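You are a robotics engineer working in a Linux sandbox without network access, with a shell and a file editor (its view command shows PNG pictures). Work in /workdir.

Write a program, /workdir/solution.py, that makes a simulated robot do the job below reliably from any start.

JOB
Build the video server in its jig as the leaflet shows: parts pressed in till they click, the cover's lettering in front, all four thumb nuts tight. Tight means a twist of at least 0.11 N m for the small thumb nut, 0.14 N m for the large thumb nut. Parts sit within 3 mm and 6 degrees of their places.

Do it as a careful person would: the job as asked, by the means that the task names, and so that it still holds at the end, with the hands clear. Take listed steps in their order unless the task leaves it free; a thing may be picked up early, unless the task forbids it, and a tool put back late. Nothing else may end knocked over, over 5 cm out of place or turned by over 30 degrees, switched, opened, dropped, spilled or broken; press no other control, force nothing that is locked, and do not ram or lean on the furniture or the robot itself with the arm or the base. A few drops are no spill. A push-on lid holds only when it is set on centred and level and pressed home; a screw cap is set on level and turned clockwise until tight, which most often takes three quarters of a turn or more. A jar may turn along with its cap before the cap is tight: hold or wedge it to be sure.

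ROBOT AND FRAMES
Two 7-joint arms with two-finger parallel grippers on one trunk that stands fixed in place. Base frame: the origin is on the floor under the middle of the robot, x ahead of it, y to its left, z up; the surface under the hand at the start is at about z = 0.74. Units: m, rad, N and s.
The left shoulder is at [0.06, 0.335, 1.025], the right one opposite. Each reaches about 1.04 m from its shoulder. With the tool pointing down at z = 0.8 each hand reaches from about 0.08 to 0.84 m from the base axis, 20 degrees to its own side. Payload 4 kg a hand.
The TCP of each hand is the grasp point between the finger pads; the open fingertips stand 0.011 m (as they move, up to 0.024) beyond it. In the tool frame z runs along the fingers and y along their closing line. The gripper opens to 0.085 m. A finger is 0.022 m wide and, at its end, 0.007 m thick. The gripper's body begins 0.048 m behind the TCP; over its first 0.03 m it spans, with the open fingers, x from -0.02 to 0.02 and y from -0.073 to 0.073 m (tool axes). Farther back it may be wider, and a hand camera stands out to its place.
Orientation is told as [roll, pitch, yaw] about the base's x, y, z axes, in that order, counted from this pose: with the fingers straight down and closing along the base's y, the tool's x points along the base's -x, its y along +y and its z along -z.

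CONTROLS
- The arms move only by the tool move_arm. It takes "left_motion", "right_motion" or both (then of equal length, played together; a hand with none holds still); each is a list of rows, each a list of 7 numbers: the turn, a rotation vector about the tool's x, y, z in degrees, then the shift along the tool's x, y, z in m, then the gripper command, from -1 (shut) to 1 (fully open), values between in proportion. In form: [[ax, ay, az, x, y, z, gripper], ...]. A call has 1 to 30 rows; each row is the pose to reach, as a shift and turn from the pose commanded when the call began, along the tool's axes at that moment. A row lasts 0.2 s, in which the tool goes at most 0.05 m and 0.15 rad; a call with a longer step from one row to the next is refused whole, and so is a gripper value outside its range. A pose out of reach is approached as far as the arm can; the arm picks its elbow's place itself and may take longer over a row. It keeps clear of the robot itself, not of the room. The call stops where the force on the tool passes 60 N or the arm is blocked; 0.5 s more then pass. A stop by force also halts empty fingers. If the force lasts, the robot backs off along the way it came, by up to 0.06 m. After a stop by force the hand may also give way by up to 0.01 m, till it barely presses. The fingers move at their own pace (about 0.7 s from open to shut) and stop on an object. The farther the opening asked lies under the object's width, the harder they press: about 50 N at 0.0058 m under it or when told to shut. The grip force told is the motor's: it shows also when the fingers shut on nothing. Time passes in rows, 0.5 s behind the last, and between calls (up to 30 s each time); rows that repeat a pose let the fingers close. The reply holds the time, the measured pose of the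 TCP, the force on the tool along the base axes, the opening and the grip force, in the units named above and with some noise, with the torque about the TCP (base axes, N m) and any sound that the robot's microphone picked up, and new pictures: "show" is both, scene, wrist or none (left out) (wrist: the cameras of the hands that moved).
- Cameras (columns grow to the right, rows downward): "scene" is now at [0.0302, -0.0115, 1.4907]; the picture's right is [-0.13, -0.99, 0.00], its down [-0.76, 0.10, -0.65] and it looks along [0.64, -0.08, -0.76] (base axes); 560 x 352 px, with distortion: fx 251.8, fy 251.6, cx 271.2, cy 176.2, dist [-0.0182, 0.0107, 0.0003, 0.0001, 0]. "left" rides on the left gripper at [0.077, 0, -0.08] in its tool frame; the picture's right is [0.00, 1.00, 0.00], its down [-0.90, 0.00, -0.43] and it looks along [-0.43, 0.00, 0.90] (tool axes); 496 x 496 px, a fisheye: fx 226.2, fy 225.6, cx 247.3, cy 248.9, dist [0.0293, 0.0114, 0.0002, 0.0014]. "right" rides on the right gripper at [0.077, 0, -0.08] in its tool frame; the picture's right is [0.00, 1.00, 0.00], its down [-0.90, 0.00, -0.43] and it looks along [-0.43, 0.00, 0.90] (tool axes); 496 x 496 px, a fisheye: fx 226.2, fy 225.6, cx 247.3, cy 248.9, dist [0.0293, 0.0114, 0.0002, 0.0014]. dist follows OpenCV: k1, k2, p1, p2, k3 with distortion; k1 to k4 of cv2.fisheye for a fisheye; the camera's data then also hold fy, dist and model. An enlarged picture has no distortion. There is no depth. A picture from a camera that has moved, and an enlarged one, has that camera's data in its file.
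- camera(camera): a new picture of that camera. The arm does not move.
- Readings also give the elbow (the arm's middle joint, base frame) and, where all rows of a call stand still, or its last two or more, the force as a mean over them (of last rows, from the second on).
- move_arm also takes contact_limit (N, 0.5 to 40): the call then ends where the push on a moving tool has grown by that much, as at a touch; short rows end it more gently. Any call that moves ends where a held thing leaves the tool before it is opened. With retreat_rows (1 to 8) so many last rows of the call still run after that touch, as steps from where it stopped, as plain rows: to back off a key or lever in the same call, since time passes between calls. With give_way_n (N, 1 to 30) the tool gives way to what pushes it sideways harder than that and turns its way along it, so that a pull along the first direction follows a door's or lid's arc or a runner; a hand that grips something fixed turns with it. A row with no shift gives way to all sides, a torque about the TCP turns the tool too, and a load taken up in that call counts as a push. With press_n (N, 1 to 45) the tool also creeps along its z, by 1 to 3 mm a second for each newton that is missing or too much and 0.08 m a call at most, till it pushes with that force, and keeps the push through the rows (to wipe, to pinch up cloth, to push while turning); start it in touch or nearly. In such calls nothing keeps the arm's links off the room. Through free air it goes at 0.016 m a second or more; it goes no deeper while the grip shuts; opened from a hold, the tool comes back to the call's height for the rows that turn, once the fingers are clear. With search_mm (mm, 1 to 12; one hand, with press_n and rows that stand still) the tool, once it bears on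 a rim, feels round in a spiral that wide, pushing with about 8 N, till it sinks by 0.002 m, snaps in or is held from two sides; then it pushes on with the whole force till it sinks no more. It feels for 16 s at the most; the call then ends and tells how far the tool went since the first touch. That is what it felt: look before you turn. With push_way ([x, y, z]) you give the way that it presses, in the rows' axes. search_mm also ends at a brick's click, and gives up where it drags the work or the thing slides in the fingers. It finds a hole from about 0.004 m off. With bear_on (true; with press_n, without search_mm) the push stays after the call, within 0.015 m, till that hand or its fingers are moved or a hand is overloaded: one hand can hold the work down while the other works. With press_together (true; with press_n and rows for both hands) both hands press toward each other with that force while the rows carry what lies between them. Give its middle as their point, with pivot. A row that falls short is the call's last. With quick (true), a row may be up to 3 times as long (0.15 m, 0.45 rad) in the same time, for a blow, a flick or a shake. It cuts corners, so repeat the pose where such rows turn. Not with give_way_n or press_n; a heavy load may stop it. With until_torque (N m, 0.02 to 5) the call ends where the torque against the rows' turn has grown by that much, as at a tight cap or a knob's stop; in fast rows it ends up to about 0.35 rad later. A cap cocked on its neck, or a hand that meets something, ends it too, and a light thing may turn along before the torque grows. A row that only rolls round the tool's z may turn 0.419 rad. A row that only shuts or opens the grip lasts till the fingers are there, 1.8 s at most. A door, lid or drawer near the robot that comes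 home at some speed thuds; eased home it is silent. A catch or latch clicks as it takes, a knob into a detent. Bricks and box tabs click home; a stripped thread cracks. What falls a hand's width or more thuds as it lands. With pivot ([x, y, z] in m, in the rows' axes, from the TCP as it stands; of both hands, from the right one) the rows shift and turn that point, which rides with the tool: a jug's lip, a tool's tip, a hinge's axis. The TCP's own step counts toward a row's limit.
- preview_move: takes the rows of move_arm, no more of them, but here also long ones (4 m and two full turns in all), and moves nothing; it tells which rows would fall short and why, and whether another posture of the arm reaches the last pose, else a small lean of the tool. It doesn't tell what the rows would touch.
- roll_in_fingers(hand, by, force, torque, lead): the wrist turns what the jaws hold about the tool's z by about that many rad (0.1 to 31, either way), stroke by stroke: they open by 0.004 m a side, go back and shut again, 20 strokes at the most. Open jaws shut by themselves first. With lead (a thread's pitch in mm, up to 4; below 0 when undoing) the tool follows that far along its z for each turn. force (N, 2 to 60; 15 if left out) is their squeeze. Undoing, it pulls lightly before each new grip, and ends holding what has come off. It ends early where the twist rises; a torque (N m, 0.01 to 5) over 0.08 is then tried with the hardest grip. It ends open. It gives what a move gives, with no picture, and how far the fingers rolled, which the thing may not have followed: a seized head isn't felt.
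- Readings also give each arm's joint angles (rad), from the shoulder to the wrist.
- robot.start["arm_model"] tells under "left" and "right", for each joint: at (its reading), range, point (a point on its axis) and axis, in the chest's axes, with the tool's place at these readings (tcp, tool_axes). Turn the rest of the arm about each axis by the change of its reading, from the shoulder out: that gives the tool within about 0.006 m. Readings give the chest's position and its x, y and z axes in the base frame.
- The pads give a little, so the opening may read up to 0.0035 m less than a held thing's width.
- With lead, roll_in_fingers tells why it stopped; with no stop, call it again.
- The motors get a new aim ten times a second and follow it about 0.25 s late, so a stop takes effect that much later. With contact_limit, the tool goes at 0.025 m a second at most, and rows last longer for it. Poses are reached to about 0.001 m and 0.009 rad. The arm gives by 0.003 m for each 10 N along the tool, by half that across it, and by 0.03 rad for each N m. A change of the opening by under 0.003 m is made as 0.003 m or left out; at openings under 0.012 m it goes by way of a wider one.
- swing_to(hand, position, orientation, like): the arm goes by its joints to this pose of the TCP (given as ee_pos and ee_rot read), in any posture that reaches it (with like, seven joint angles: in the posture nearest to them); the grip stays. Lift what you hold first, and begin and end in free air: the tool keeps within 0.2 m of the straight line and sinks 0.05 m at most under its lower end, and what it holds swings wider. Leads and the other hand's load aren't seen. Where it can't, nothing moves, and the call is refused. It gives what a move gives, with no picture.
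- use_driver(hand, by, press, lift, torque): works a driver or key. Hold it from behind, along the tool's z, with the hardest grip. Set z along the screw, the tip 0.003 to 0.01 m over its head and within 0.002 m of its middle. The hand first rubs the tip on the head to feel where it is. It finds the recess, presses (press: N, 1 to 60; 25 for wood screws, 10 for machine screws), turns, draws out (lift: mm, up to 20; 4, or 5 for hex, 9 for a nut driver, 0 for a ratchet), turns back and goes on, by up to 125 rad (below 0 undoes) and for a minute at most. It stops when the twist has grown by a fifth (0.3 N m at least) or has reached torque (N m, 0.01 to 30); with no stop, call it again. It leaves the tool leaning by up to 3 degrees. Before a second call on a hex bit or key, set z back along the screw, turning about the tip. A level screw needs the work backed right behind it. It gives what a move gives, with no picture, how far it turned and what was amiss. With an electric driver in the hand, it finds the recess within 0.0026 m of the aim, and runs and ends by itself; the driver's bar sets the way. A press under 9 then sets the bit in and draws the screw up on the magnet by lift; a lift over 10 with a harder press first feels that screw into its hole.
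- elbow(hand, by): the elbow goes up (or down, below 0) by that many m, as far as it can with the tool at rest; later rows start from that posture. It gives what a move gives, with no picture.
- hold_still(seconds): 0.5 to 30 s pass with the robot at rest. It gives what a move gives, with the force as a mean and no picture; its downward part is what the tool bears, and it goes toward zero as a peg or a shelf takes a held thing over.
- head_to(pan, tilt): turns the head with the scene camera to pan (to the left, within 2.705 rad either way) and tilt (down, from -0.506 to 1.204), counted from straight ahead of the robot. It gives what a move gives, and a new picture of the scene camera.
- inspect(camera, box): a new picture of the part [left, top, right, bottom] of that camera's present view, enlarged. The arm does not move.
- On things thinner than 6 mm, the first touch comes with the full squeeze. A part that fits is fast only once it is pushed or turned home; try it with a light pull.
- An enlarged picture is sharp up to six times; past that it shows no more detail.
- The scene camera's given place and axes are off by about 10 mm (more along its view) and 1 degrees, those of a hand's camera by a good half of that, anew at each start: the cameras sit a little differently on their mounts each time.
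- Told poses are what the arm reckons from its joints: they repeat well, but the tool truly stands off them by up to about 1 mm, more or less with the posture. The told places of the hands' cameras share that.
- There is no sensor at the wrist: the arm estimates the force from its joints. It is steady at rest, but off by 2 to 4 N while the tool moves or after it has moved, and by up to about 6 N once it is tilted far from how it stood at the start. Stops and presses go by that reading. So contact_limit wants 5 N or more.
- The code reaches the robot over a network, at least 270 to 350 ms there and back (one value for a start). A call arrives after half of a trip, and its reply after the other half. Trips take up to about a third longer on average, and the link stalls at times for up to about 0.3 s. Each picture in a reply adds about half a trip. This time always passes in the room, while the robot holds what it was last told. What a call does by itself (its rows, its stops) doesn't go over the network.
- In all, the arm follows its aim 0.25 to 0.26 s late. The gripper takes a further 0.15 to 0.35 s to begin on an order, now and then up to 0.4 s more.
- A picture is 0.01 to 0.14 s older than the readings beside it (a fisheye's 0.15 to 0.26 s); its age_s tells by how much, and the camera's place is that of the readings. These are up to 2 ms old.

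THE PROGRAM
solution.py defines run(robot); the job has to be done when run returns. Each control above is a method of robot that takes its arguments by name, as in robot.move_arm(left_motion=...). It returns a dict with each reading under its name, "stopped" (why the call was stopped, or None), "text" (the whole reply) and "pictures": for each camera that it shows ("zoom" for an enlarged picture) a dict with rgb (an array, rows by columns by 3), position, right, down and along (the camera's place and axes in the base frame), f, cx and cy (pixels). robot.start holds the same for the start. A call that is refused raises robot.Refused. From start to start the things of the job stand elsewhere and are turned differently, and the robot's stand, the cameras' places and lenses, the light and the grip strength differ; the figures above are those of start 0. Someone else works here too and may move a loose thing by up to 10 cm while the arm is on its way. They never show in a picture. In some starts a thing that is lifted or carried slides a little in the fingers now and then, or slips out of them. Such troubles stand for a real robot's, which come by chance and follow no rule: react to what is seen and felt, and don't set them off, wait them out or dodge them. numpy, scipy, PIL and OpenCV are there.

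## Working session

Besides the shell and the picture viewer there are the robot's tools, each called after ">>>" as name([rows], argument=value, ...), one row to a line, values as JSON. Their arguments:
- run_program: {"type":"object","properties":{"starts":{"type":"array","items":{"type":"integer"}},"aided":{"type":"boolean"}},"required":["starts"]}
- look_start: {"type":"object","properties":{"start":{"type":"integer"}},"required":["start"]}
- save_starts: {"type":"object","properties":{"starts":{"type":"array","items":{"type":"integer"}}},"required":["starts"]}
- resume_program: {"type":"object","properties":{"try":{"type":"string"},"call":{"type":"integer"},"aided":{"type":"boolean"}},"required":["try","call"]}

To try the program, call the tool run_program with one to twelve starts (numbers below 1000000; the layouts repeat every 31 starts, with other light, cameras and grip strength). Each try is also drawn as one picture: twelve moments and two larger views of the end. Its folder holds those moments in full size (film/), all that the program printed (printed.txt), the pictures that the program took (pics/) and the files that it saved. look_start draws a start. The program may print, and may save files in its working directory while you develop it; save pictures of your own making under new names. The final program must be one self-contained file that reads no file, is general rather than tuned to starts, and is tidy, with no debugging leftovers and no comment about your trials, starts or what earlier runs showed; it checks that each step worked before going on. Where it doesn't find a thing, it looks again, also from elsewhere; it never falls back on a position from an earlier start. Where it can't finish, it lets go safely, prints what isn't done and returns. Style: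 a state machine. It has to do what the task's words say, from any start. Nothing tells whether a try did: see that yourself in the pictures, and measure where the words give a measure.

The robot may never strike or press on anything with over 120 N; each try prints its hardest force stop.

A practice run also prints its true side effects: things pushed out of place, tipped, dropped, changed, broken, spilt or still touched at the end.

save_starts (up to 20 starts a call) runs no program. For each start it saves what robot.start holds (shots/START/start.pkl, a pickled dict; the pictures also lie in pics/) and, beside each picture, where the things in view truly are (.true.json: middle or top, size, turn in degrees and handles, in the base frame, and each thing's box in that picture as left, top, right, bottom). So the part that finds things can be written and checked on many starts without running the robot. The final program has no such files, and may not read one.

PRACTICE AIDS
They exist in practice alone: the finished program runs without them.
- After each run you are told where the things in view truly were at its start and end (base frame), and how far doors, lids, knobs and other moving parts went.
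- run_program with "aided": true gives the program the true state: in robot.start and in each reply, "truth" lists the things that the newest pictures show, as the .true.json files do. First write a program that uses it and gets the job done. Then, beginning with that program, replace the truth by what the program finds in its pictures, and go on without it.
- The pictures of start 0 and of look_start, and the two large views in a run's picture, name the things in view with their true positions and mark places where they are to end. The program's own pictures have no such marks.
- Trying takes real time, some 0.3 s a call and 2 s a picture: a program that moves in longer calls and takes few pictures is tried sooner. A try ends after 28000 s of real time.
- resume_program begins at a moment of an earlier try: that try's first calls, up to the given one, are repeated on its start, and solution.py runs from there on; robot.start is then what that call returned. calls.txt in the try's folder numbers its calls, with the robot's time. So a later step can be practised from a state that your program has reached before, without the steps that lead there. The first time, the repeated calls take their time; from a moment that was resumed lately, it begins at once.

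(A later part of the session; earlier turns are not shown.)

>>> run_program(starts=[0,8], aided=true)

```text
start 0: the program ran to its end; ended at 1493 s after 487 calls; force stops 0; side effects: none; picture: runs/023_start0/film.png
truly, at the start (base frame, m): main board middle [0.742, -0.051, 0.766], turned 89.0 degrees; server cover middle [0.74, 0.165, 0.804], turned -90.0 degrees; small thumb nut middle [0.58, 0.08, 0.753], turned -90.0 degrees; small thumb nut middle [0.593, 0.116, 0.753], turned -134.0 degrees; heat sink middle [0.715, -0.16, 0.76], turned -90.0 degrees; memory module middle [0.635, 0.11, 0.763], turned -90.0 degrees; network card middle [0.546, 0.303, 0.752], turned 108.0 degrees; power block middle [0.616, 0.316, 0.752], turned 84.0 degrees; cooling fan middle [0.63, -0.411, 0.753], turned -49.0 degrees; disk cage middle [0.751, -0.252, 0.763], turned 117.0 degrees; small disk middle [0.735, -0.33, 0.783], turned -90.0 degrees; small disk middle [0.735, -0.39, 0.783], turned -90.0 degrees; large thumb nut middle [0.6, -0.225, 0.754], turned -90.0 degrees; large thumb nut middle [0.6, -0.275, 0.754], turned -90.0 degrees; server chassis middle [0.58, -0.07, 0.797], turned -90.0 degrees; server kit board middle [0.655, -0.07, 0.749], turned -90.0 degrees
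truly, at the end (base frame, m): main board middle [0.58, -0.035, 0.766], turned -90.0 degrees; server cover middle [0.58, -0.07, 0.808], turned -90.0 degrees; small thumb nut middle [0.548, 0.0, 0.765], turned -143.0 degrees; small thumb nut middle [0.612, -0.076, 0.765], turned -143.0 degrees; heat sink middle [0.576, -0.035, 0.774], turned -90.0 degrees; memory module middle [0.538, -0.049, 0.775], turned 90.0 degrees; network card middle [0.572, -0.078, 0.78], turned 90.0 degrees; power block middle [0.589, 0.006, 0.773], turned -90.0 degrees; cooling fan middle [0.576, -0.035, 0.787], turned 0.0 degrees; disk cage middle [0.58, -0.132, 0.767], turned -90.0 degrees; small disk middle [0.58, -0.147, 0.791], turned -90.0 degrees; small disk middle [0.58, -0.117, 0.791], turned 90.0 degrees; large thumb nut middle [0.58, -0.17, 0.843], turned -132.0 degrees; large thumb nut middle [0.58, 0.03, 0.843], turned -34.0 degrees
The server is built.
seated 14 calls 487 pics 104 cpu 117

start 8: the program ran to its end; ended at 1445 s after 485 calls; force stops 0; side effects: none; picture: runs/023_start8/film.png
truly, at the start (base frame, m): main board middle [0.73, -0.04, 0.766], turned -90.0 degrees; server cover middle [0.74, 0.165, 0.804], turned -90.0 degrees; small thumb nut middle [0.599, 0.061, 0.753], turned 5.0 degrees; small thumb nut middle [0.58, 0.13, 0.753], turned -90.0 degrees; heat sink middle [0.705, -0.183, 0.76], turned 43.0 degrees; memory module middle [0.635, 0.11, 0.763], turned -90.0 degrees; network card middle [0.69, 0.297, 0.753], turned 96.0 degrees; power block middle [0.6, 0.251, 0.758], turned -16.0 degrees; cooling fan middle [0.745, -0.443, 0.752], turned -37.0 degrees; disk cage middle [0.707, -0.259, 0.763], turned -83.0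 degrees; small disk middle [0.735, -0.33, 0.783], turned -90.0 degrees; small disk middle [0.735, -0.39, 0.783], turned -90.0 degrees; large thumb nut middle [0.6, -0.225, 0.754], turned -90.0 degrees; large thumb nut middle [0.61, -0.276, 0.754], turned 0.0 degrees; server chassis middle [0.58, -0.07, 0.797], turned -90.0 degrees; server kit board middle [0.655, -0.07, 0.749], turned -90.0 degrees
truly, at the end (base frame, m): main board middle [0.58, -0.034, 0.766], turned -91.0 degrees; server cover middle [0.74, 0.165, 0.804], turned -90.0 degrees; small thumb nut middle [0.548, 0.001, 0.765], turned 136.0 degrees; small thumb nut middle [0.612, -0.075, 0.765], turned -155.0 degrees; heat sink middle [0.705, -0.183, 0.76], turned 43.0 degrees; memory module middle [0.635, 0.11, 0.763], turned -90.0 degrees; network card middle [0.691, 0.297, 0.753], turned 96.0 degrees; power block middle [0.588, 0.007, 0.773], turned 90.0 degrees; cooling fan middle [0.745, -0.444, 0.752], turned -37.0 degrees; disk cage middle [0.707, -0.259, 0.763], turned -83.0 degrees; small disk middle [0.735, -0.33, 0.783], turned -90.0 degrees; small disk middle [0.735, -0.39, 0.783], turned -90.0 degrees; large thumb nut middle [0.6, -0.225, 0.754], turned -90.0 degrees; large thumb nut middle [0.61, -0.276, 0.754], turned 0.0 degrees; teal t-shirt middle [0.671, 0.614, 0.786], its own corners (two of the hem, then the upper outer ends) [[0.714, 0.713, 0.742], [0.695, 0.68, 0.741], [0.631, 0.711, 0.771], [0.645, 0.71, 0.744]], the middle of its top edge [0.649, 0.555, 0.819], 12% lying open; server chassis middle [0.58, -0.069, 0.797], turned -90.0 degrees
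Trouble: the small thumb nut did not get tight
Trouble: the small thumb nut did not get tight
Trouble: the small thumb nut did not get tight
Trouble: the small thumb nut did not get tight
Trouble: the small thumb nut did not get tight
Trouble: the small thumb nut did not get tight
Trouble: the hand did not get through: None
Trouble: the hand did not get through: None
Trouble: the hand did not get through: None
Trouble: the hand did not get through: None
Trouble: the hand did not get through: None
Trouble: the hand did not get through: None
Trouble: the hand did not get through: None
Trouble: the hand did not get through: None
Trouble: the hand did not get through: None
Trouble: the hand did not get through: None
Trouble: the hand did not get through: None
Not done: network card, memory module, heat sink, cooling fan, disk cage, small disk, small disk, server cover, large thumb nut, large thumb nut
seated 4 calls 485 pics 62 cpu 150
```

```bash
cd /workdir; W=190 dev/lg 023_start0 '== survey' 260 | grep -v '== \(locate\|secure\|set_aside\|screw\)\|CONTACT' | cut -c1-190
```

```text
[34 86s] == survey 
[51 118s] # recognise server cover 0.94/0.71 0.89/0.72 0.73/0.57 err [ 2.39 -0.57 -0.64] tilt 0/0
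[51 118s] # recognise main board 1.07/0.78 1.02/0.78 0.33/0.33 err [ 1.71 -0.97  0.8 ] tilt 0/0
[51 118s] # recognise disk cage 1.10/0.70 0.99/0.70 0.51/0.31 err [ 1.07 -1.14  0.1 ] tilt 0/0
[51 118s] # recognise small disk 0.98/0.76 0.94/0.76 0.81/0.62 err [ 1.02 -1.14  1.15] tilt 0/0
[51 118s] # recognise small disk 0.81/0.62 0.77/0.63 0.28/0.23 err [ 1.07 -1.33  1.06] tilt 0/0
[51 118s] # recognise power block 1.09/0.88 1.08/0.88 1.02/0.87 err [ 1.6  -5.   -1.04] tilt 24/65
[51 118s] # recognise network card 1.24/0.87 1.19/0.87 0.49/0.41 err [ 1.2  -1.98  1.46] tilt 104/103
[51 118s] # recognise cooling fan 1.18/0.79 1.02/0.78 0.60/0.34 err [ 1.18 -1.35  0.85] tilt 0/0
[51 118s] # recognise heat sink 0.82/0.67 0.73/0.58 0.71/0.53 err [-3.66 -2.23  8.29] tilt 90/0
[51 118s] # recognise memory module 0.86/0.65 0.81/0.65 0.77/0.62 err [ 1.34 -0.55  1.37] tilt 0/0
[51 118s] # recognise large thumb nut 1.11/0.81 1.10/0.80 0.76/0.48 err [ 1.45 -1.45  0.3 ] tilt 0/0
[51 118s] # recognise large thumb nut 1.10/0.80 0.83/0.65 0.76/0.48 err [ 1.51 -1.16 -0.08] tilt 0/0
[51 118s] # recognise small thumb nut 1.13/0.85 1.10/0.81 0.72/0.56 err [ 1.79 -1.03  1.75] tilt 0/0
[51 118s] # recognise small thumb nut 1.10/0.81 0.58/0.51 0.57/0.37 err [ 1.95 -0.92  1.58] tilt 0/0
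[55 156s] # recognise main board 1.17/0.81 1.16/0.81 1.16/0.81 err [ 1.39 -0.86  0.35] tilt 0/0
[55 156s] # plan main board right tool [42.    6.38 30.57] z [ 0. -0. -1.] y [1. 0. 0.] w 16.0  [ 0. 35. 10.] tilts [0, 0]
[57 167s] # pregrasp main board 0.8 [-0.1   0.79  0.13  0.08 -0.06  0.05] err [ 1.28 -0.09  0.48] tilt 0/0
[59 172s] # gripped main board 0.0161 0.016 50.0
[63 182s] # in hand main board 0.76 [-1.27 -0.28 -0.46  0.13 -0.11  0.13] err [ 1.26 -0.4   0.11] tilt 0/0
[63 182s] # server 0.68 [-0.12  0.23  0.02  0.03  0.07 -0.09]
[66 189s] # down main board [-0.49  0.07 -0.56 -0.15  0.05  0.21] F [-1.1  2.1  0.2] w 0.0161
[69 191s] # check main board 0.75 [ 0.75  0.24 -0.79 -0.22  0.06  0.2 ] err [ 1.16 -0.99  0.37] tilt 0/0
[74 204s] # recognise small thumb nut 1.13/0.88 1.12/0.87 0.73/0.59 err [ 1.13 -0.06  1.06] tilt 0/0
[74 204s] # plan small thumb nut left tool [-0.    0.   28.08] z [ 0.  0. -1.] y [0. 1. 0.] w 15.0  [32.  -6.  16.6] tilts [0, 0]
[76 209s] # pregrasp small thumb nut 0.76 [ 0.84 -0.22  0.04 -0.    0.03  0.  ] err [ 1.98 -0.28  1.1 ] tilt 0/0
[78 214s] # gripped small thumb nut 0.0161 0.015 49.9
[81 219s] # in hand small thumb nut 0.81 [ 0.08 -0.08 -0.02 -0.    0.01 -0.  ] err [ 1.03 -0.84  0.56] tilt 0/0
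[81 219s] # server 0.76 [ 0.58  0.51 -0.05  0.03  0.03  0.08]
[85 225s] # down small thumb nut [-0.17  0.39 -1.01 -0.22  0.05  0.07] F [-0.4  1.3  1.5] w 0.0161
[88 228s] # check small thumb nut 0.76 [-0.37 -0.29 -1.06 -0.27 -0.14 -0.01] err [ 1.53 -1.05  0.27] tilt 0/0
[88 228s] # stroke [613.54 -76.07 792.76 127.55 127.01   0.  ] 4.9
[104 343s]     roll_in_fingers {'hand': 'left', 'by': 3.2, 'lead': 0.8, 'torque': 0.22} the twist at the wrist rose to the torque asked for {'fingers rolled': 2.758, 'strokes': 3}
[104 343s] # rolled small thumb nut [  -0.02   -0.16   -0.08    0.26   -0.06 -137.86] F [-0.12 -0.03  0.15] w 0.0237
[106 358s]     roll_in_fingers {'hand': 'left', 'by': 3.2, 'lead': 0.8, 'torque': 0.22} the twist at the wrist rose to the torque asked for {'fingers rolled': 0.035, 'strokes': 2}
[106 358s] # rolled small thumb nut [ 0.18  0.34  0.22 -0.02 -0.29 -7.39] F [-1.2   1.57  1.05] w 0.0237
[108 359s] # check small thumb nut 0.82 [ 0.13  0.06  0.09 -0.02  0.01  0.  ] err [ 0.68 -1.    1.42] tilt 0/0
[112 368s] # recognise small thumb nut 1.20/0.89 1.20/0.89 0.79/0.59 err [ 1.44 -0.36  1.6 ] tilt 0/0
[112 368s] # plan small thumb nut right tool [-0.   -0.   30.08] z [ 0.  0. -1.] y [ 1. -0.  0.] w 15.0  [-32.    70.01  16.6 ] tilts [0, 0]
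[115 377s] # pregrasp small thumb nut 0.86 [ 0.01  0.1   0.01  0.05 -0.   -0.  ] err [ 1.45 -0.27  1.61] tilt 0/0
[117 381s] # gripped small thumb nut 0.0148 0.015 50.3
[120 386s] # in hand small thumb nut 0.78 [-0.3  -0.17 -0.07  0.    0.16 -0.  ] err [ 1.89 -0.3   0.87] tilt 0/0
[120 386s] # server 0.51 [ 0.98 -0.34 -0.4   0.04 -0.08  0.31]
[122 390s] # down small thumb nut [ 0.16 -0.04  5.16  0.13  0.15 -0.19] F [-1.9  2.1  2.3] w 0.0148
[123 394s]     move_arm {'press_n': 12, 'push_way': [-0.18, -0.08, 0.98], 'search_mm': 4} stopped in row 3 (right hand): it sank and bears again, or is held from two sides {'the right tool w
[123 394s] # searched small thumb nut [-2.44 -0.54 -0.44  0.85 -0.2  -0.18] F [-1.36  1.77  9.13] w 0.0148
[127 399s] # check small thumb nut 0.86 [-0.69  0.42  0.55 -0.1   0.24  0.  ] err [1.87 0.16 1.57] tilt 0/0
[127 399s] # stroke [549.86   0.16 792.44 112.48 140.53   0.  ] 2.1
[151 500s]     roll_in_fingers {'hand': 'right', 'by': 2.1, 'lead': 0.8, 'torque': 0.22}  {'fingers rolled': 2.094, 'strokes': 2}
[151 500s] # rolled small thumb nut [  -1.86    0.84   -0.64   -0.01   -0.29 -120.56] F [-0.79  1.72 -0.14] w 0.0244
[153 512s]     roll_in_fingers {'hand': 'right', 'by': 2.1, 'lead': 0.8, 'torque': 0.22}  {'fingers rolled': 2.094, 'strokes': 2}
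[153 512s] # rolled small thumb nut [  -0.96    0.44   -0.54    0.06    0.24 -120.27] F [-0.5  -0.77  0.13] w 0.0237
[155 527s]     roll_in_fingers {'hand': 'right', 'by': 2.1, 'lead': 0.8, 'torque': 0.22} the twist at the wrist rose to the torque asked for {'fingers rolled': 0.192, 'strokes': 2}
[155 527s] # rolled small thumb nut [ -0.56   0.54  -0.84  -0.11  -0.17 -24.47] F [0.31 1.59 0.84] w 0.0239
[157 541s]     roll_in_fingers {'hand': 'right', 'by': 2.1, 'lead': 0.8, 'torque': 0.22} the twist at the wrist rose to the torque asked for {'fingers rolled': 0.209, 'strokes': 2}
[157 541s] # rolled small thumb nut [ -0.36   0.44  -0.54  -0.11  -0.12 -20.86] F [-0.3   2.6  -1.77] w 0.0237
[159 543s] # check small thumb nut 0.85 [0.37 0.03 0.17 0.19 0.08 0.  ] err [ 1.24 -0.83  1.19] tilt 0/0
[164 554s] # recognise power block 1.13/0.81 1.08/0.81 1.01/0.80 err [ 0.79 -0.31  0.79] tilt 66/66
[164 554s] # plan power block left tool [ 0.    9.78 44.52] z [ 0.   -0.26 -0.97] y [1. 0. 0.] w 32.0  [ 8.  76.  11.6] tilts [51, 15]
[166 564s] # pregrasp power block 0.84 [ 0.72 -0.4  -0.08 -0.36 -0.04 -0.1 ] err [ 1.49 -0.67  0.78] tilt 66/66
[168 568s] # gripped power block 0.032 0.032 49.6
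[172 578s] # in hand power block 0.81 [ 0.28 -0.16  0.16  0.26 -0.72 -0.26] err [ 1.47 -0.02  1.14] tilt 1/1
[172 578s] # server 0.64 [-0.25  0.74  0.19 -0.02 -0.01 -0.13]
[176 585s] # down power block [0.08 0.28 1.12 0.13 0.05 0.19] F [-1.9  1.2  1.6] w 0.032
[177 587s] # pressed 14 [-0.1  -0.1  -0.2   0.12 -0.28  0.04] F [-3.    2.75 11.91] w 0.032
[178 589s] # pressed 24 [-0.2  -0.3  -0.4   0.   -0.55 -0.03] F [-4.01  3.13 22.53] w 0.032
[179 590s]     move_arm {'press_n': 34, 'push_way': [0.14, 0.17, 0.98]}  {'heard': 'snap'}
[179 590s] # pressed 34 [-0.1   0.1  -2.1  -0.05 -1.    0.09] F [-5.04  4.4  31.88] w 0.032
[180 592s] # pressed 5 [ 0.    0.1  -2.1  -0.11 -0.72  0.04] F [-4.28  3.77 16.43] w 0.032
[182 595s]     off left 2 [-0.6   0.3  -6.2   0.11  0.83 -0.01] F [-1.7  1.   0.5] w 0.0369 0.1
[182 595s]     short left [-0.6   0.3  -6.2   0.11  0.83 -0.01] [0.822, 1.108, 0.499, 0.82, -0.234, 1.419, 1.072] margin 1.0
[183 595s] # check power block 0.82 [ 0.01 -0.43 -0.99 -1.32  0.04  0.06] err [ 1.44 -0.49 -0.21] tilt 1/0
[187 604s] # recognise network card 1.22/0.78 1.22/0.78 1.22/0.78 err [1.47 0.02 0.75] tilt 102/102
[187 604s] # plan network card left tool [ 0.   21.75 29.27] z [ 0.   -0.92 -0.38] y [-1. -0.  0.] w 44.0 aside [-30.   300.    -0.13] tilts [35, 68]
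[190 616s] # pregrasp network card 0.83 [-0.21 -0.3   0.01  0.1  -0.05  0.08] err [ 1.24 -0.27  0.8 ] tilt 102/102
[192 622s] # gripped network card 0.0439 0.044 50.1
[195 630s] # in hand network card 0.78 [ 0.26  0.05  0.11 -0.08 -0.26 -0.03] err [ 0.69 -0.09  0.11] tilt 0/0
[197 634s] # down network card [-0.38 -0.08 -1.12 -0.02  0.1   0.07] F [ 3.2 -0.2  4.5] w 0.0439
[203 646s] # recognise network card 0.97/0.77 0.97/0.77 0.06/0.12 err [1.72 0.37 0.49] tilt 0/0
[203 646s] # plan network card left tool [-0.    0.   41.01] z [ 0.  0. -1.] y [0. 1. 0.] w 10.0  [-8.  -8.  11.6] tilts [0, 0]
[205 650s] # pregrasp network card 0.74 [ 0.76 -0.55  0.02 -0.09  0.08 -0.22] err [ 2.5  -0.14  0.51] tilt 0/0
[207 655s] # gripped network card 0.0099 0.01 49.3
[210 660s] # slid 0.6103 0.6366 [-1.63 -0.32  0.62 -2.85 29.32  0.34]
[210 660s] # in hand network card 0.61 [ 0.51 -0.25  0.03  0.16  0.45  0.17] err [ 1.16 -0.72  0.53] tilt 0/0
[210 660s] # server 0.73 [-0.28 -0.43 -0.2   0.04  0.03 -0.09]
[214 666s] # down network card [ 0.08 -0.06  5.98 -0.11 -0.3  -0.05] F [-2.2  1.7  2. ] w 0.0099
[215 684s]     move_arm {'press_n': 12, 'push_way': [0.17, 0.12, 0.98], 'search_mm': 4}  {'the left tool went since the first touch': [-0.0009, 0.0005, -0.0015]}
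[215 684s] # searched network card [-0.92  0.64  4.48 -0.46 -0.18 -0.45] F [-0.41 -0.66  8.01] w 0.0099
[217 687s] # pressed 14 [-0.2   0.1  -0.1  -0.29 -0.29 -0.  ] F [ 1.54 -1.28 11.26] w 0.0099
[218 689s] # pressed 24 [-0.1   0.2  -1.1  -0.4  -0.63 -0.12] F [-0.73  0.4  21.35] w 0.0099
[219 691s]     move_arm {'press_n': 34, 'push_way': [0.18, 0.13, 0.98]}  {'heard': 'snap'}
[219 691s] # pressed 34 [-0.1   0.2  -4.8  -0.69 -0.74 -0.13] F [-0.57  0.9  30.48] w 0.0099
[220 692s] # pressed 5 [ 0.    0.   -4.8  -0.29 -0.51 -0.12] F [ 2.63 -1.8  15.44] w 0.0099
[222 696s]     off left 2 [-2.8   3.3  -7.9   0.58  0.8   0.01] F [-1.9 -0.8 -0.6] w 0.0156 0.3
[222 696s]     short left [-2.8   3.3  -7.9   0.58  0.8   0.01] [0.543, 1.049, -0.34, 0.929, 0.323, 1.206, 2.314] margin 1.0
[223 696s] # check network card 0.7 [-0.6  -0.09 -0.53 -1.81  0.3  -0.62] err [ 1.84 -1.31 -0.13] tilt 2/1
[227 705s] # recognise memory module 0.94/0.69 0.92/0.68 0.92/0.68 err [ 1.24 -0.15  0.95] tilt 1/0
[227 705s] # plan memory module left tool [-0.    0.   33.27] z [ 0.  0. -1.] y [ 0. -1.  0.] w 68.0 aside [-30.   200.    -0.16] tilts [1, 0]
[229 714s] # pregrasp memory module 0.77 [ 0.31 -0.19 -0.06  0.06 -0.15 -0.15] err [ 1.51 -0.36  0.9 ] tilt 1/0
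[231 719s] # gripped memory module 0.0681 0.068 49.6
[234 727s] # in hand memory module 0.74 [-0.33  0.07  0.16 -0.18 -0.79  0.04] err [ 1.1  -0.78  0.68] tilt 1/1
[236 731s] # down memory module [ 0.55  0.11 -0.46  0.11  0.33 -0.13] F [-1.5  1.   0.4] w 0.0681
[242 742s] # recognise memory module 0.82/0.69 0.00/0.23 -0.16/0.08 err [1.14 0.22 0.55] tilt 0/0
[242 742s] # plan memory module right tool [ 0.    0.   37.91] z [ 0. -0. -1.] y [1. 0. 0.] w 3.0  [-42.   21.   11.6] tilts [0, 0]
[245 751s] # pregrasp memory module 0.84 [ 0.15 -0.22 -0.03 -0.01 -0.05 -0.13] err [1.28 0.   0.53] tilt 0/0
[247 757s] # gripped memory module 0.0029 0.003 44.3
[250 761s] # slid 0.6537 0.6697 [ 0.02 -1.15 -2.67 20.52  1.13 -2.84]
[250 761s] # in hand memory module 0.65 [-0.43 -0.01 -0.03  0.05 -0.23 -0.01] err [ 1.8  -0.83 -0.11] tilt 0/0
[250 761s] # server 0.72 [-0.56 -0.07 -0.   -0.02  0.03 -0.08]
[252 766s] # down memory module [-0.56 -0.27  6.12  0.24  0.08  0.26] F [-2.1  0.9  2. ] w 0.0029
[253 783s]     move_arm {'press_n': 12, 'push_way': [-0.11, -0.17, 0.98], 'search_mm': 4}  {'the right tool went since the first touch': [-0.0017, -0.0006, -0.0011]}
[253 783s] # searched memory module [-2.26 -0.97  4.52 -0.23 -2.04 -0.67] F [0.84 2.34 7.42] w 0.0031
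[255 786s] # pressed 14 [-0.1   0.2  -0.1  -0.06 -0.29  0.  ] F [-2.06 -3.58 12.94] w 0.0031
[256 788s] # pressed 24 [ 0.    0.4  -1.2  -0.01 -0.63  0.  ] F [-2.69 -4.03 23.16] w 0.0031
[257 790s]     move_arm {'press_n': 34, 'push_way': [-0.1, -0.21, 0.97]}  {'heard': 'snap'}
[257 790s] # pressed 34 [-0.1   0.4  -5.4   0.22 -1.21  0.11] F [-1.16 -4.2  32.13] w 0.0031
[258 792s] # pressed 5 [ 0.4   0.5  -5.3   0.11 -0.17  0.11] F [ 2.13 -2.55 13.41] w 0.0031
[260 795s]     off right 2 [-3.3   1.9  -2.5   0.12  0.34 -0.4 ] F [-0.8  1.4  0.4] w 0.0081 0.0
[261 795s] # check memory module 0.74 [ 0.29  0.49  0.23  0.48 -2.42 -0.28] err [ 1.45 -0.51  0.65] tilt 3/3
[265 803s] # recognise heat sink 1.18/0.85 0.44/0.40 0.37/0.30 err [ 1.36 -0.82 -0.11] tilt 0/0
[265 803s] # plan heat sink right tool [25.71  0.   36.02] z [-0.5   0.   -0.87] y [0. 1. 0.] w 40.0  [-4.  35.  13.5] tilts [30, 30]
[267 810s] # pregrasp heat sink 0.88 [-0.55  0.72  0.03 -0.    0.01  0.09] err [ 0.81 -0.1  -0.08] tilt 0/0
[269 816s] # gripped heat sink 0.04 0.04 48.9
[272 820s] # in hand heat sink 0.86 [-0.6  -0.28 -0.21  0.12 -0.1  -0.21] err [ 0.01 -0.05 -0.67] tilt 0/0
[272 820s] # server 0.63 [-0.8   0.35  0.08 -0.01 -0.02 -0.09]
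[274 824s] # down heat sink [ 0.59  0.5   1.48  0.1  -0.22 -0.01] F [-1.7  0.9 -0.2] w 0.04
[275 826s] # pressed 14 [-1.1   0.3  -2.9   0.14 -0.86 -0.14] F [-2.1   1.84 10.42] w 0.04
[276 828s] # pressed 24 [-1.5   0.5  -3.9   0.23 -1.15 -0.08] F [-5.08  0.65 22.13] w 0.04
[277 830s] # pressed 34 [-1.6   0.5  -5.8   0.28 -1.72 -0.05] F [-5.17 -1.35 32.11] w 0.04
[278 832s] # pressed 45 [-1.    0.5  -9.1   0.32 -2.12  0.21] F [-2.93 -1.08 43.37] w 0.04
[279 833s] # pressed 5 [-0.5   0.4  -8.7   0.14 -0.46  0.09] F [ 0.12  1.72 21.41] w 0.04
[281 837s]     off right 2 [-2.2  -1.2  -7.4   0.    0.52 -0.  ] F [-0.6  2.1 -2.3] w 0.0447 0.1
[281 837s]     short right [-2.2  -1.2  -7.4   0.    0.52 -0.  ] [0.654, 0.719, -0.096, 1.859, 1.246, 0.422, -1.85] margin 1.0
[282 837s] # check heat sink 0.88 [0.03 0.13 0.73 0.05 0.   0.23] err [ 0.08 -0.42  0.68] tilt 0/0
[282 837s] == press heat sink
[286 846s] # down heat sink [ 0.42  0.62  0.05 -0.11  0.4   0.01] F [-1.8  1.   1.5] w 0.0
[287 848s] # pressed 15 [ 0.    0.   -0.3   0.4  -0.8  -0.06] F [-2.56  1.25 12.18] w 0.0
[288 850s]     move_arm {'press_n': 27, 'push_way': [0.1, 0.18, 0.98]}  {'heard': 'snap'}
[288 850s] # pressed 27 [-0.3 -0.5 -1.3  0.4 -1.2 -0. ] F [-3.38  0.49 25.25] w 0.0
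[289 852s] # pressed 5 [ 0.   -0.4  -1.2   0.23 -0.52 -0.  ] F [-1.6   1.19 12.93] w 0.0
[290 853s]     off right 3 [-1.5  -0.6  -3.6   0.    0.23 -0.06] F [-0.3  1.  -3.1] w 0.0 38.6
[291 853s] # check heat sink 0.94 [ 1.33  0.29 -0.13  0.16  0.13  0.04] err [ 1.43 -0.16  0.82] tilt 0/0
[295 861s] # recognise cooling fan 1.24/0.87 1.24/0.87 1.12/0.89 err [ 1.29 -0.03 -0.16] tilt 0/0
[295 861s] # plan cooling fan right tool [-0.    0.   27.18] z [ 0.  0. -1.] y [ 0. -1.  0.] w 40.0  [-4.  35.  33.5] tilts [0, 0]
[297 867s] # pregrasp cooling fan 0.85 [-0.14 -1.14  0.08  0.02 -0.05 -0.02] err [ 1.14 -1.17 -0.08] tilt 0/0
[299 872s] # gripped cooling fan 0.04 0.04 48.8
[302 878s] # in hand cooling fan 0.78 [-1.17 -0.09 -0.23  0.03  0.    0.09] err [ 1.34 -1.35  0.41] tilt 0/1
[302 878s] # server 0.63 [ 1.6  -0.43  0.11 -0.06 -0.   -0.03]
[306 884s] # down cooling fan [0.19 0.18 3.7  0.08 0.25 0.17] F [-0.8  1.3  1.4] w 0.04
[307 893s]     move_arm {'press_n': 12, 'push_way': [-0.1, -0.17, 0.98], 'search_mm': 4} stopped in row 3 (right hand): it sank and bears again, or is held from two sides {'the right tool we
[307 893s] # searched cooling fan [-2.61 -1.72  0.6   0.26 -1.29  0.34] F [-0.11  2.03  7.78] w 0.04
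[309 896s] # pressed 14 [-0.1   0.   -0.3   0.   -0.17  0.06] F [-1.66  1.56 12.26] w 0.04
[310 898s] # pressed 24 [ 0.    0.   -0.6   0.29 -0.63 -0.01] F [-2.6   0.74 22.3 ] w 0.04
[311 900s]     move_arm {'press_n': 34, 'push_way': [-0.11, -0.21, 0.97]}  {'heard': 'snap'}
[311 900s] # pressed 34 [ 0.1   0.3  -3.1   0.4  -0.91 -0.07] F [-1.56 -0.8  31.84] w 0.04
[312 901s] # pressed 5 [ 0.3   0.3  -3.1   0.29 -0.63 -0.01] F [ 0.85  1.96 14.69] w 0.04
[314 905s]     off right 2 [-2.   -0.8  -4.6  -0.4   0.51  0.  ] F [-1.4  3.8 -1.7] w 0.0447 0.0
[314 905s]     short right [-2.   -0.8  -4.6  -0.4   0.51  0.  ] [0.213, 0.951, -0.642, 1.257, 0.593, 1.093, 0.665] margin 1.0
[315 905s] # check cooling fan 0.79 [-0.96 -0.51  0.03  0.05 -0.03  0.13] err [ 1.69 -0.47  0.58] tilt 0/0
[319 915s] # recognise disk cage 1.06/0.67 1.06/0.67 0.64/0.48 err [ 1.26 -0.58 -0.45] tilt 0/0
[319 915s] # plan disk cage right tool [33.67  0.   37.94] z [ 0.13  0.   -0.99] y [ 0. -1.  0.] w 52.0  [  0.  -63.    3.6] tilts [8, 7]
[321 920s] # pregrasp disk cage 0.76 [-0.89 -0.52  0.32 -0.17  0.16  0.04] err [ 0.42 -1.05 -0.12] tilt 0/0
[323 925s] # gripped disk cage 0.0515 0.052 50.0
[326 934s] # in hand disk cage 0.73 [-1.17 -0.41 -0.6  -0.15 -0.23  0.33] err [ 2.86 -0.65 -0.09] tilt 0/0
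[326 934s] # server 0.58 [-0.47 -0.47 -0.02 -0.    0.04 -0.06]
[329 940s] # down disk cage [0.33 0.73 1.13 0.07 0.19 0.15] F [-1.2  0.1  1.3] w 0.0515
[330 942s] # pressed 14 [-0.4   0.   -0.8  -0.17 -0.8   0.02] F [-2.02 -0.81 11.27] w 0.0515
[331 944s] # pressed 24 [-0.7   0.1  -1.5  -0.28 -1.15 -0.02] F [-3.75 -0.93 22.45] w 0.0515
[332 946s] # pressed 34 [-0.7   0.2  -1.6  -0.34 -1.03 -0.01] F [-4.34 -1.95 33.24] w 0.0515
[333 948s] # pressed 45 [-0.2   0.4  -5.3   0.17 -1.2  -0.19] F [-4.08 -2.33 41.61] w 0.0515
[334 949s] # pressed 5 [-0.5   0.1  -4.8   0.12 -0.52 -0.07] F [-1.29  0.39 16.89] w 0.0515
[336 953s]     off right 2 [-0.9  -0.9  -4.6   0.11  0.52 -0.19] F [-0.9  0.7  0.2] w 0.0577 0.0
[337 953s] # check disk cage 0.73 [-0.65  0.93  0.63 -0.05  0.43  0.34] err [ 2.34 -0.48  0.18] tilt 0/0
[337 953s] == press disk cage
[340 960s] # down disk cage [-0.14  0.38  0.5  -0.11 -0.11  0.1 ] F [0.6 2.7 1.6] w 0.0
[341 962s] # pressed 15 [ 0.    0.2  -0.1   0.12 -0.4   0.  ] F [-0.26  2.16 12.36] w 0.0
[342 964s] # pressed 27 [ 0.    0.4  -0.3   0.23 -0.57  0.  ] F [-2.41  1.12 25.87] w 0.0
[343 966s]     move_arm {'press_n': 37, 'push_way': [-0.07, -0.19, 0.98]}  {'heard': 'snap'}
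[343 966s] # pressed 37 [-0.4   0.   -1.4   0.29 -0.86 -0.  ] F [-4.43 -0.42 36.38] w 0.0
[344 967s] # pressed 5 [-0.1   0.   -1.3   0.11 -0.17  0.  ] F [ 0.48  2.09 16.15] w 0.0
[345 969s]     off right 3 [-0.6  -0.5  -3.8  -0.    0.17 -0.  ] F [-1.   1.6 -1.1] w 0.0 40.4
[346 969s] # check disk cage 0.62 [ 0.53 -0.1  -0.07 -0.95 -0.44 -0.28] err [ 1.76 -0.32  0.48] tilt 1/0
[350 976s] # recognise small disk 0.98/0.77 0.98/0.77 0.93/0.77 err [ 1.09 -0.47  0.45] tilt 0/0
[350 976s] # plan small disk right tool [-24.38   0.    80.06] z [ 0.  0. -1.] y [ 0. -1.  0.] w 15.0  [  0.  -78.    7.7] tilts [0, 0]
[352 982s] # pregrasp small disk 0.77 [ 0.54  0.09  0.27 -0.01 -0.12 -0.13] err [ 1.55 -0.37  0.72] tilt 0/0
[354 987s] # gripped small disk 0.0148 0.015 49.4
[357 992s] # in hand small disk 0.88 [-1.66 -0.12 -0.58 -0.01  0.03  0.22] err [ 1.05 -1.46  1.44] tilt 0/1
[357 992s] # server 0.64 [-0.55 -0.01  0.04 -0.05 -0.    0.03]
[359 996s] # down small disk [-0.78  0.04 24.68  0.06 -0.42 -0.24] F [-0.1  2.5 -0.3] w 0.0148
[360 1000s]     move_arm {'press_n': 12, 'push_way': [-0.19, 0.07, 0.98], 'search_mm': 4} stopped in row 3 (right hand): it sank and bears again, or is held from two sides {'the right tool w
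[360 1000s] # searched small disk [-3.98 -0.76  0.78  1.5  -1.62  0.08] F [-0.78  3.03  4.47] w 0.0148
[362 1003s] # pressed 14 [ 0.    0.   -0.2   0.06  0.    0.  ] F [-0.95  2.95 10.45] w 0.0148
[363 1005s] # pressed 24 [ 0.1   0.3  -0.3   0.17 -0.34  0.01] F [-1.57  2.58 21.05] w 0.0148
[364 1007s]     move_arm {'press_n': 34, 'push_way': [-0.22, 0.1, 0.97]}  {'heard': 'snap'}
[364 1007s] # pressed 34 [ 0.8   1.3  -1.2   0.06 -0.97  0.  ] F [-0.85  2.77 29.43] w 0.0151
[365 1009s] # pressed 5 [ 1.    1.4  -1.1   0.   -0.8   0.11] F [ 1.84  3.92 11.29] w 0.0151
[367 1012s]     off right 2 [-0.4  -1.9  -2.7   0.06  0.92  0.  ] F [-1.2  0.3 -1.4] w 0.0203 0.1
[368 1012s] # check small disk 0.8 [ 0.    0.42  0.59 -0.17 -0.33  0.23] err [ 1.1  -0.89  1.38] tilt 0/0
[372 1019s] # recognise small disk 1.08/0.86 1.08/0.86 1.03/0.86 err [ 1.14 -0.63  0.21] tilt 0/0
[372 1019s] # plan small disk right tool [-0.    0.   89.56] z [ 0.  0. -1.] y [0. 1. 0.] w 15.0  [  0.  -48.    7.7] tilts [0, 0]
[374 1025s] # pregrasp small disk 0.8 [ 0.11  0.15  0.31 -0.02 -0.07 -0.04] err [ 1.21 -0.47  0.52] tilt 0/0
[376 1029s] # gripped small disk 0.0151 0.015 49.6
[380 1039s] # in hand small disk 0.75 [-1.57 -0.21 -0.37  0.01 -0.21 -0.02] err [1.44 0.14 0.1 ] tilt 0/0
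[380 1039s] # server 0.59 [ 0.28  0.08 -0.06 -0.04 -0.02 -0.12]
[382 1045s] # down small disk [-0.21  0.45  1.53 -0.13 -0.    0.21] F [-1.7  2.8 -0.5] w 0.0148
[383 1047s] # pressed 14 [-0.1  0.  -0.2 -0.  -0.4  0. ] F [-1.92  2.22 10.29] w 0.0148
[384 1049s]     move_arm {'press_n': 24, 'push_way': [0.18, -0.07, 0.98]}  {'heard': 'snap'}
[384 1049s] # pressed 24 [-0.3   0.   -1.4   0.29 -0.46  0.  ] F [-0.28  1.35 19.47] w 0.0148
[385 1050s] # pressed 5 [-0.2   0.   -1.3   0.29 -0.34  0.  ] F [0.58 1.62 8.52] w 0.0148
[387 1054s]     off right 2 [-0.3  -0.6  -3.2   0.06  0.46  0.  ] F [-2.1  3.1 -1.5] w 0.0203 0.0
[388 1054s] # check small disk 0.77 [-0.92  0.83  0.61  0.21  0.35  0.06] err [ 0.86 -0.6   1.37] tilt 0/0
[393 1065s] # recognise server cover 1.11/0.73 1.11/0.73 1.07/0.73 err [ 1.92  0.3  -0.69] tilt 0/0
```

```bash
cd /workdir && W=200 dev/lg 023_start0 '393 1065s' 60 | grep -v '== \(locate\|secure\|set_aside\|screw\)\|CONTACT' | cut -c1-170; echo ------; W=200 dev/lg 023_start8 '== locate small' 400 | grep -v '== \(locate\|secure\|set_aside\|screw\|recover\)\|CONTACT' | cut -c1-200 | sed 's/roll_in_fingers {[^}]*}/RIF/' | grep -v '# rolled' | head -75
```

```text
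[393 1065s] # recognise server cover 1.11/0.73 1.11/0.73 1.07/0.73 err [ 1.92  0.3  -0.69] tilt 0/0
[393 1065s] # plan server cover left tool [  0.     1.34 118.17] z [ 0.   -0.13 -0.99] y [1. 0. 0.] w 14.0  [ 0.  -0.   3.3] tilts [8, 8]
[395 1074s] # pregrasp server cover 0.76 [-0.37 -0.05 -0.07  0.05 -0.19  0.09] err [ 1.36  0.2  -0.76] tilt 0/0
[397 1079s] # gripped server cover 0.0135 0.014 50.1
[400 1084s] # in hand server cover 0.68 [-0.68  0.24 -0.08 -0.14 -0.09  0.05] err [ 0.61 -0.24 -0.67] tilt 0/0
[400 1084s] # server 0.0 [-0.  0.  0.  0.  0.  0.]
[403 1096s] # down server cover [-0.92  0.19 -1.12 -0.33 -0.1  -0.02] F [-2.1  0.9 -1.8] w 0.0135
[406 1099s] # check server cover 0.69 [-0.31 -0.23 -1.13 -0.09 -0.23  0.15] err [ 1.27 -0.43 -0.61] tilt 0/0
[407 1104s]     off left 16 [ 1.67 -1.25  1.38 -0.    0.23 -0.07] F [-1.5 -0.3  0.6] w 0.0192 0.0
[409 1111s]     off right 11 [-1.22  1.45 -1.44 -0.24  0.25  0.02] F [-0.8  2.1  1.3] w 0.0203 0.1
[412 1114s] # recognise large thumb nut 1.03/0.68 1.01/0.66 0.75/0.51 err [ 1.99 -0.7  -0.31] tilt 0/0
[412 1114s] # plan large thumb nut right tool [-0.   -0.   28.98] z [ 0.  0. -1.] y [ 0.5  -0.87  0.  ] w 18.0  [  0. 100.  94.] tilts [0, 0]
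[414 1119s] # pregrasp large thumb nut 0.76 [-0.32 -0.21  0.16 -0.08  0.08 -0.  ] err [ 1.68 -0.89 -0.14] tilt 0/0
[416 1123s] # gripped large thumb nut 0.0185 0.018 49.7
[419 1130s] # in hand large thumb nut 0.7 [-1.42 -0.18 -0.42 -0.04  0.    0.  ] err [ 1.33 -1.41  0.22] tilt 0/1
[419 1130s] # server 0.67 [-0.66 -0.08 -1.14  0.35  0.07  0.21]
[422 1135s] # down large thumb nut [-0.07 -0.21  2.01  0.12  0.04  0.11] F [-1.7  3.   0.5] w 0.0185
[423 1153s]     move_arm {'press_n': 12, 'push_way': [-0.02, -0.2, 0.98], 'search_mm': 4}  {'the right tool went since the first touch': [-0.0006, 0.0005, -0.0012]}
[423 1153s] # searched large thumb nut [-1.07  0.29 -1.89 -1.09 -0.72 -0.29] F [0.82 1.87 8.06] w 0.0185
[426 1158s]     off right 2 [-6.4   6.2  -3.7   0.6   0.68  0.28] F [-2.   0.7 -2.1] w 0.0237 0.1
[426 1158s]     short right [-6.4   6.2  -3.7   0.6   0.68  0.28] [0.468, 0.935, -0.389, 0.941, 0.323, 1.319, 1.306] margin 1.0
[427 1158s] # check large thumb nut 0.8 [-0.28  0.51  0.46 -0.45 -0.58 -0.  ] err [ 1.09 -0.4   0.81] tilt 1/0
[427 1158s] # stroke [ 581.15   29.59  867.6    23.17 -178.5    -0.  ] 4.9
[443 1264s]     roll_in_fingers {'hand': 'right', 'by': 3.2, 'lead': 0.8, 'torque': 0.28} the twist at the wrist rose to the torque asked for {'fingers rolled': 2.758, 's
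[443 1264s] # rolled large thumb nut [  -0.45    0.71   -0.5    -0.11   -0.09 -133.17] F [-0.92  2.75  2.23] w 0.0296
[445 1280s]     roll_in_fingers {'hand': 'right', 'by': 3.2, 'lead': 0.8, 'torque': 0.28} the twist at the wrist rose to the torque asked for {'fingers rolled': 0.035, 's
[445 1280s] # rolled large thumb nut [-0.85  0.51 -0.9   0.03 -0.11 -4.19] F [-0.35  2.13  2.1 ] w 0.0283
[447 1282s] # check large thumb nut 0.72 [-0.44  0.08  1.63  0.11 -0.38 -0.  ] err [ 0.67 -0.34  1.99] tilt 0/0
[451 1290s] # recognise large thumb nut 1.11/0.73 1.06/0.69 0.80/0.55 err [ 2.46 -1.26  0.08] tilt 0/0
[451 1290s] # plan large thumb nut right tool [-0.   -0.   26.98] z [ 0.  0. -1.] y [-1.  0.  0.] w 18.0  [ -0.   -99.97  94.  ] tilts [0, 0]
[453 1297s] # pregrasp large thumb nut 0.74 [-1.2   1.52  0.19  0.07  0.02  0.  ] err [1.26 0.26 0.26] tilt 0/0
[455 1302s] # gripped large thumb nut 0.02 0.018 49.9
[458 1306s] # in hand large thumb nut 0.83 [-1.46 -0.16 -0.41 -0.07 -0.34  0.  ] err [ 0.86 -0.23 -0.05] tilt 1/1
[458 1306s] # server 0.72 [ 0.15  0.79  0.51 -0.03 -0.13 -0.04]
[461 1312s] # down large thumb nut [-0.3   0.93  0.21 -0.1  -0.24 -0.08] F [-1.5  2.   0.9] w 0.0195
[464 1315s] # check large thumb nut 0.85 [-0.12 -0.58  0.58  0.29 -0.06  0.  ] err [ 0.81 -0.68  0.44] tilt 1/0
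[464 1315s] # stroke [ 580.83 -170.62  867.1    11.98 -179.6    -0.  ] 4.9
[471 1347s] # turned [ 0.27 -1.38  0.3 ] [-1.8  2.2 -2.5] [0.58, -0.17, 0.847] 116.0
[478 1411s]     roll_in_fingers {'hand': 'right', 'by': 3.2, 'lead': 0.8, 'torque': 0.28}  {'fingers rolled': 3.194, 'strokes': 2}
[478 1411s] # rolled large thumb nut [ -0.93   0.12  -0.    -0.53  -0.06 176.87] F [-0.73  2.14 -0.64] w 0.0296
[480 1436s]     roll_in_fingers {'hand': 'right', 'by': 3.2, 'lead': 0.8, 'torque': 0.28} the twist at the wrist rose to the torque asked for {'fingers rolled': 0.367, 's
[480 1436s] # rolled large thumb nut [-1.13  0.72  0.1  -0.19 -0.26 92.24] F [-0.25  0.82  0.04] w 0.0296
[482 1462s]     roll_in_fingers {'hand': 'right', 'by': 3.2, 'lead': 0.8, 'torque': 0.28} the twist at the wrist rose to the torque asked for {'fingers rolled': 0.785, 's
[482 1462s] # rolled large thumb nut [ -1.63   0.62   0.1   -0.56  -0.58 130.17] F [1.39 1.45 0.85] w 0.0283
[484 1485s]     roll_in_fingers {'hand': 'right', 'by': 3.2, 'lead': 0.8, 'torque': 0.28} the twist at the wrist rose to the torque asked for {'fingers rolled': 0.0, 'str
[484 1485s] # rolled large thumb nut [ -1.73   1.02  -0.3   -0.57  -0.67 120.88] F [ 1.08  1.91 -1.2 ] w 0.0281
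[486 1486s] # check large thumb nut 0.81 [-0.2  -0.49  1.68  0.26  0.53 -0.  ] err [ 0.69 -1.15  1.55] tilt 1/0
[486 1486s] == finish 
------
[74 210s] # recognise small thumb nut 1.14/0.83 1.14/0.83 0.75/0.59 err [0.51 1.54 1.85] tilt 0/0
[74 210s] # plan small thumb nut left tool [-0.   -0.   28.08] z [ 0.  0. -1.] y [-0.87  0.5   0.  ] w 15.0  [32.01 -5.99 16.6 ] tilts [0, 0]
[76 217s] # pregrasp small thumb nut 0.77 [ 0.28 -0.09  0.   -0.04  0.04 -0.  ] err [0.79 1.45 1.85] tilt 0/0
[78 222s] # gripped small thumb nut 0.0155 0.015 43.6
[81 227s] # in hand small thumb nut 0.8 [-0.    0.07 -0.02  0.   -0.03  0.  ] err [0.47 1.07 1.95] tilt 0/0
[81 227s] # server 0.75 [-0.06 -0.64  0.15 -0.05 -0.06 -0.12]
[83 232s] # down small thumb nut [ 0.22  0.23 -0.35  0.11 -0.12  0.15] F [0.5 0.5 1. ] w 0.0155
[86 235s] # check small thumb nut 0.75 [-0.14  0.23  0.09 -0.09 -0.2  -0.  ] err [0.79 1.22 1.81] tilt 0/0
[86 235s] # stroke [612.82 -74.78 793.14 127.55 127.01   0.  ] 4.9
[101 333s]     RIF the jaws are shut, and hold nothing {'fingers rolled': 0.0, 'strokes': 0}
[103 338s]     RIF the jaws are shut, and hold nothing {'fingers rolled': 0.0, 'strokes': 0}
[105 342s]     RIF the jaws are shut, and hold nothing {'fingers rolled': 0.0, 'strokes': 0}
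[107 347s]     RIF the jaws are shut, and hold nothing {'fingers rolled': 0.0, 'strokes': 0}
[109 352s]     RIF the jaws are shut, and hold nothing {'fingers rolled': 0.0, 'strokes': 0}
[111 356s]     RIF the jaws are shut, and hold nothing {'fingers rolled': 0.0, 'strokes': 0}
[113 361s]     RIF the jaws are shut, and hold nothing {'fingers rolled': 0.0, 'strokes': 0}
[115 366s]     RIF the jaws are shut, and hold nothing {'fingers rolled': 0.0, 'strokes': 0}
[117 370s]     RIF the jaws are shut, and hold nothing {'fingers rolled': 0.0, 'strokes': 0}
[119 375s]     RIF the jaws are shut, and hold nothing {'fingers rolled': 0.0, 'strokes': 0}
[121 379s]     RIF the jaws are shut, and hold nothing {'fingers rolled': 0.0, 'strokes': 0}
[123 384s]     RIF the jaws are shut, and hold nothing {'fingers rolled': 0.0, 'strokes': 0}
[125 389s]     RIF the jaws are shut, and hold nothing {'fingers rolled': 0.0, 'strokes': 0}
[127 393s]     RIF the jaws are shut, and hold nothing {'fingers rolled': 0.0, 'strokes': 0}
[129 398s]     RIF the jaws are shut, and hold nothing {'fingers rolled': 0.0, 'strokes': 0}
[131 402s]     RIF the jaws are shut, and hold nothing {'fingers rolled': 0.0, 'strokes': 0}
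[133 407s]     RIF the jaws are shut, and hold nothing {'fingers rolled': 0.0, 'strokes': 0}
[135 412s]     RIF the jaws are shut, and hold nothing {'fingers rolled': 0.0, 'strokes': 0}
[137 416s]     RIF the jaws are shut, and hold nothing {'fingers rolled': 0.0, 'strokes': 0}
[139 421s]     RIF the jaws are shut, and hold nothing {'fingers rolled': 0.0, 'strokes': 0}
[141 425s] !! TROUBLE the small thumb nut did not get tight
[147 443s] # recognise small thumb nut 0.92/0.81 0.91/0.81 0.56/0.58 err [ 1.69  1.33 -0.06] tilt 0/0
[147 443s] # stroke [ 613.69  -74.67  793.14   16.46 -179.25   -0.  ] 4.9
[152 465s]     RIF  {'fingers rolled': 3.194, 'strokes': 2}
[154 490s]     RIF the twist at the wrist rose to the torque asked for {'fingers rolled': 0.209, 'strokes': 2}
[156 515s]     RIF the twist at the wrist rose to the torque asked for {'fingers rolled': 0.314, 'strokes': 2}
[158 541s]     RIF the twist at the wrist rose to the torque asked for {'fingers rolled': 0.367, 'strokes': 2}
[160 568s]     RIF the twist at the wrist rose to the torque asked for {'fingers rolled': 0.384, 'strokes': 2}
[162 594s]     RIF the twist at the wrist rose to the torque asked for {'fingers rolled': 0.541, 'strokes': 2}
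[164 600s] !! TROUBLE the small thumb nut did not get tight
[168 608s] # recognise small thumb nut 0.93/0.82 0.93/0.82 0.92/0.81 err [ 1.47  0.94 -0.38] tilt 0/0
[168 608s] # stroke [ 612.47  -75.06  793.14   16.46 -179.25   -0.  ] 4.9
[175 625s]     RIF the grip shut on nothing {'fingers rolled': 0.0, 'strokes': 0}
[177 630s]     RIF the jaws are shut, and hold nothing {'fingers rolled': 0.0, 'strokes': 0}
[179 634s]     RIF the jaws are shut, and hold nothing {'fingers rolled': 0.0, 'strokes': 0}
[181 638s]     RIF the jaws are shut, and hold nothing {'fingers rolled': 0.0, 'strokes': 0}
[183 644s]     RIF the jaws are shut, and hold nothing {'fingers rolled': 0.0, 'strokes': 0}
[185 648s]     RIF the jaws are shut, and hold nothing {'fingers rolled': 0.0, 'strokes': 0}
[187 653s]     RIF the jaws are shut, and hold nothing {'fingers rolled': 0.0, 'strokes': 0}
[189 658s]     RIF the jaws are shut, and hold nothing {'fingers rolled': 0.0, 'strokes': 0}
[191 662s]     RIF the jaws are shut, and hold nothing {'fingers rolled': 0.0, 'strokes': 0}
[193 667s]     RIF the jaws are shut, and hold nothing {'fingers rolled': 0.0, 'strokes': 0}
[195 672s]     RIF the jaws are shut, and hold nothing {'fingers rolled': 0.0, 'strokes': 0}
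[197 677s]     RIF the jaws are shut, and hold nothing {'fingers rolled': 0.0, 'strokes': 0}
[199 682s]     RIF the jaws are shut, and hold nothing {'fingers rolled': 0.0, 'strokes': 0}
[201 686s]     RIF the jaws are shut, and hold nothing {'fingers rolled': 0.0, 'strokes': 0}
[203 691s]     RIF the jaws are shut, and hold nothing {'fingers rolled': 0.0, 'strokes': 0}
[205 696s]     RIF the jaws are shut, and hold nothing {'fingers rolled': 0.0, 'strokes': 0}
[207 700s]     RIF the jaws are shut, and hold nothing {'fingers rolled': 0.0, 'strokes': 0}
[209 705s]     RIF the jaws are shut, and hold nothing {'fingers rolled': 0.0, 'strokes': 0}
[211 709s]     RIF the jaws are shut, and hold nothing {'fingers rolled': 0.0, 'strokes': 0}
[213 714s]     RIF the jaws are shut, and hold nothing {'fingers rolled': 0.0, 'strokes': 0}
[215 717s] !! TROUBLE the small thumb nut did not get tight
[219 725s] # recognise small thumb nut 0.93/0.82 0.91/0.82 0.90/0.82 err [ 1.47  0.9  -0.46] tilt 0/0
[219 725s] # stroke [ 612.48  -75.1   793.14   16.46 -179.25   -0.  ] 4.9
[227 744s]     RIF the jaws are shut, and hold nothing {'fingers rolled': 0.0, 'strokes': 0}
[229 749s]     RIF the jaws are shut, and hold nothing {'fingers rolled': 0.0, 'strokes': 0}
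[231 754s]     RIF the jaws are shut, and hold nothing {'fingers rolled': 0.0, 'strokes': 0}
[233 759s]     RIF the jaws are shut, and hold nothing {'fingers rolled': 0.0, 'strokes': 0}
[235 763s]     RIF the jaws are shut, and hold nothing {'fingers rolled': 0.0, 'strokes': 0}
[237 768s]     RIF the jaws are shut, and hold nothing {'fingers rolled': 0.0, 'strokes': 0}
[239 773s]     RIF the jaws are shut, and hold nothing {'fingers rolled': 0.0, 'strokes': 0}
[241 777s]     RIF the jaws are shut, and hold nothing {'fingers rolled': 0.0, 'strokes': 0}
[243 782s]     RIF the jaws are shut, and hold nothing {'fingers rolled': 0.0, 'strokes': 0}
[245 787s]     RIF the jaws are shut, and hold nothing {'fingers rolled': 0.0, 'strokes': 0}
[247 792s]     RIF the jaws are shut, and hold nothing {'fingers rolled': 0.0, 'strokes': 0}
```

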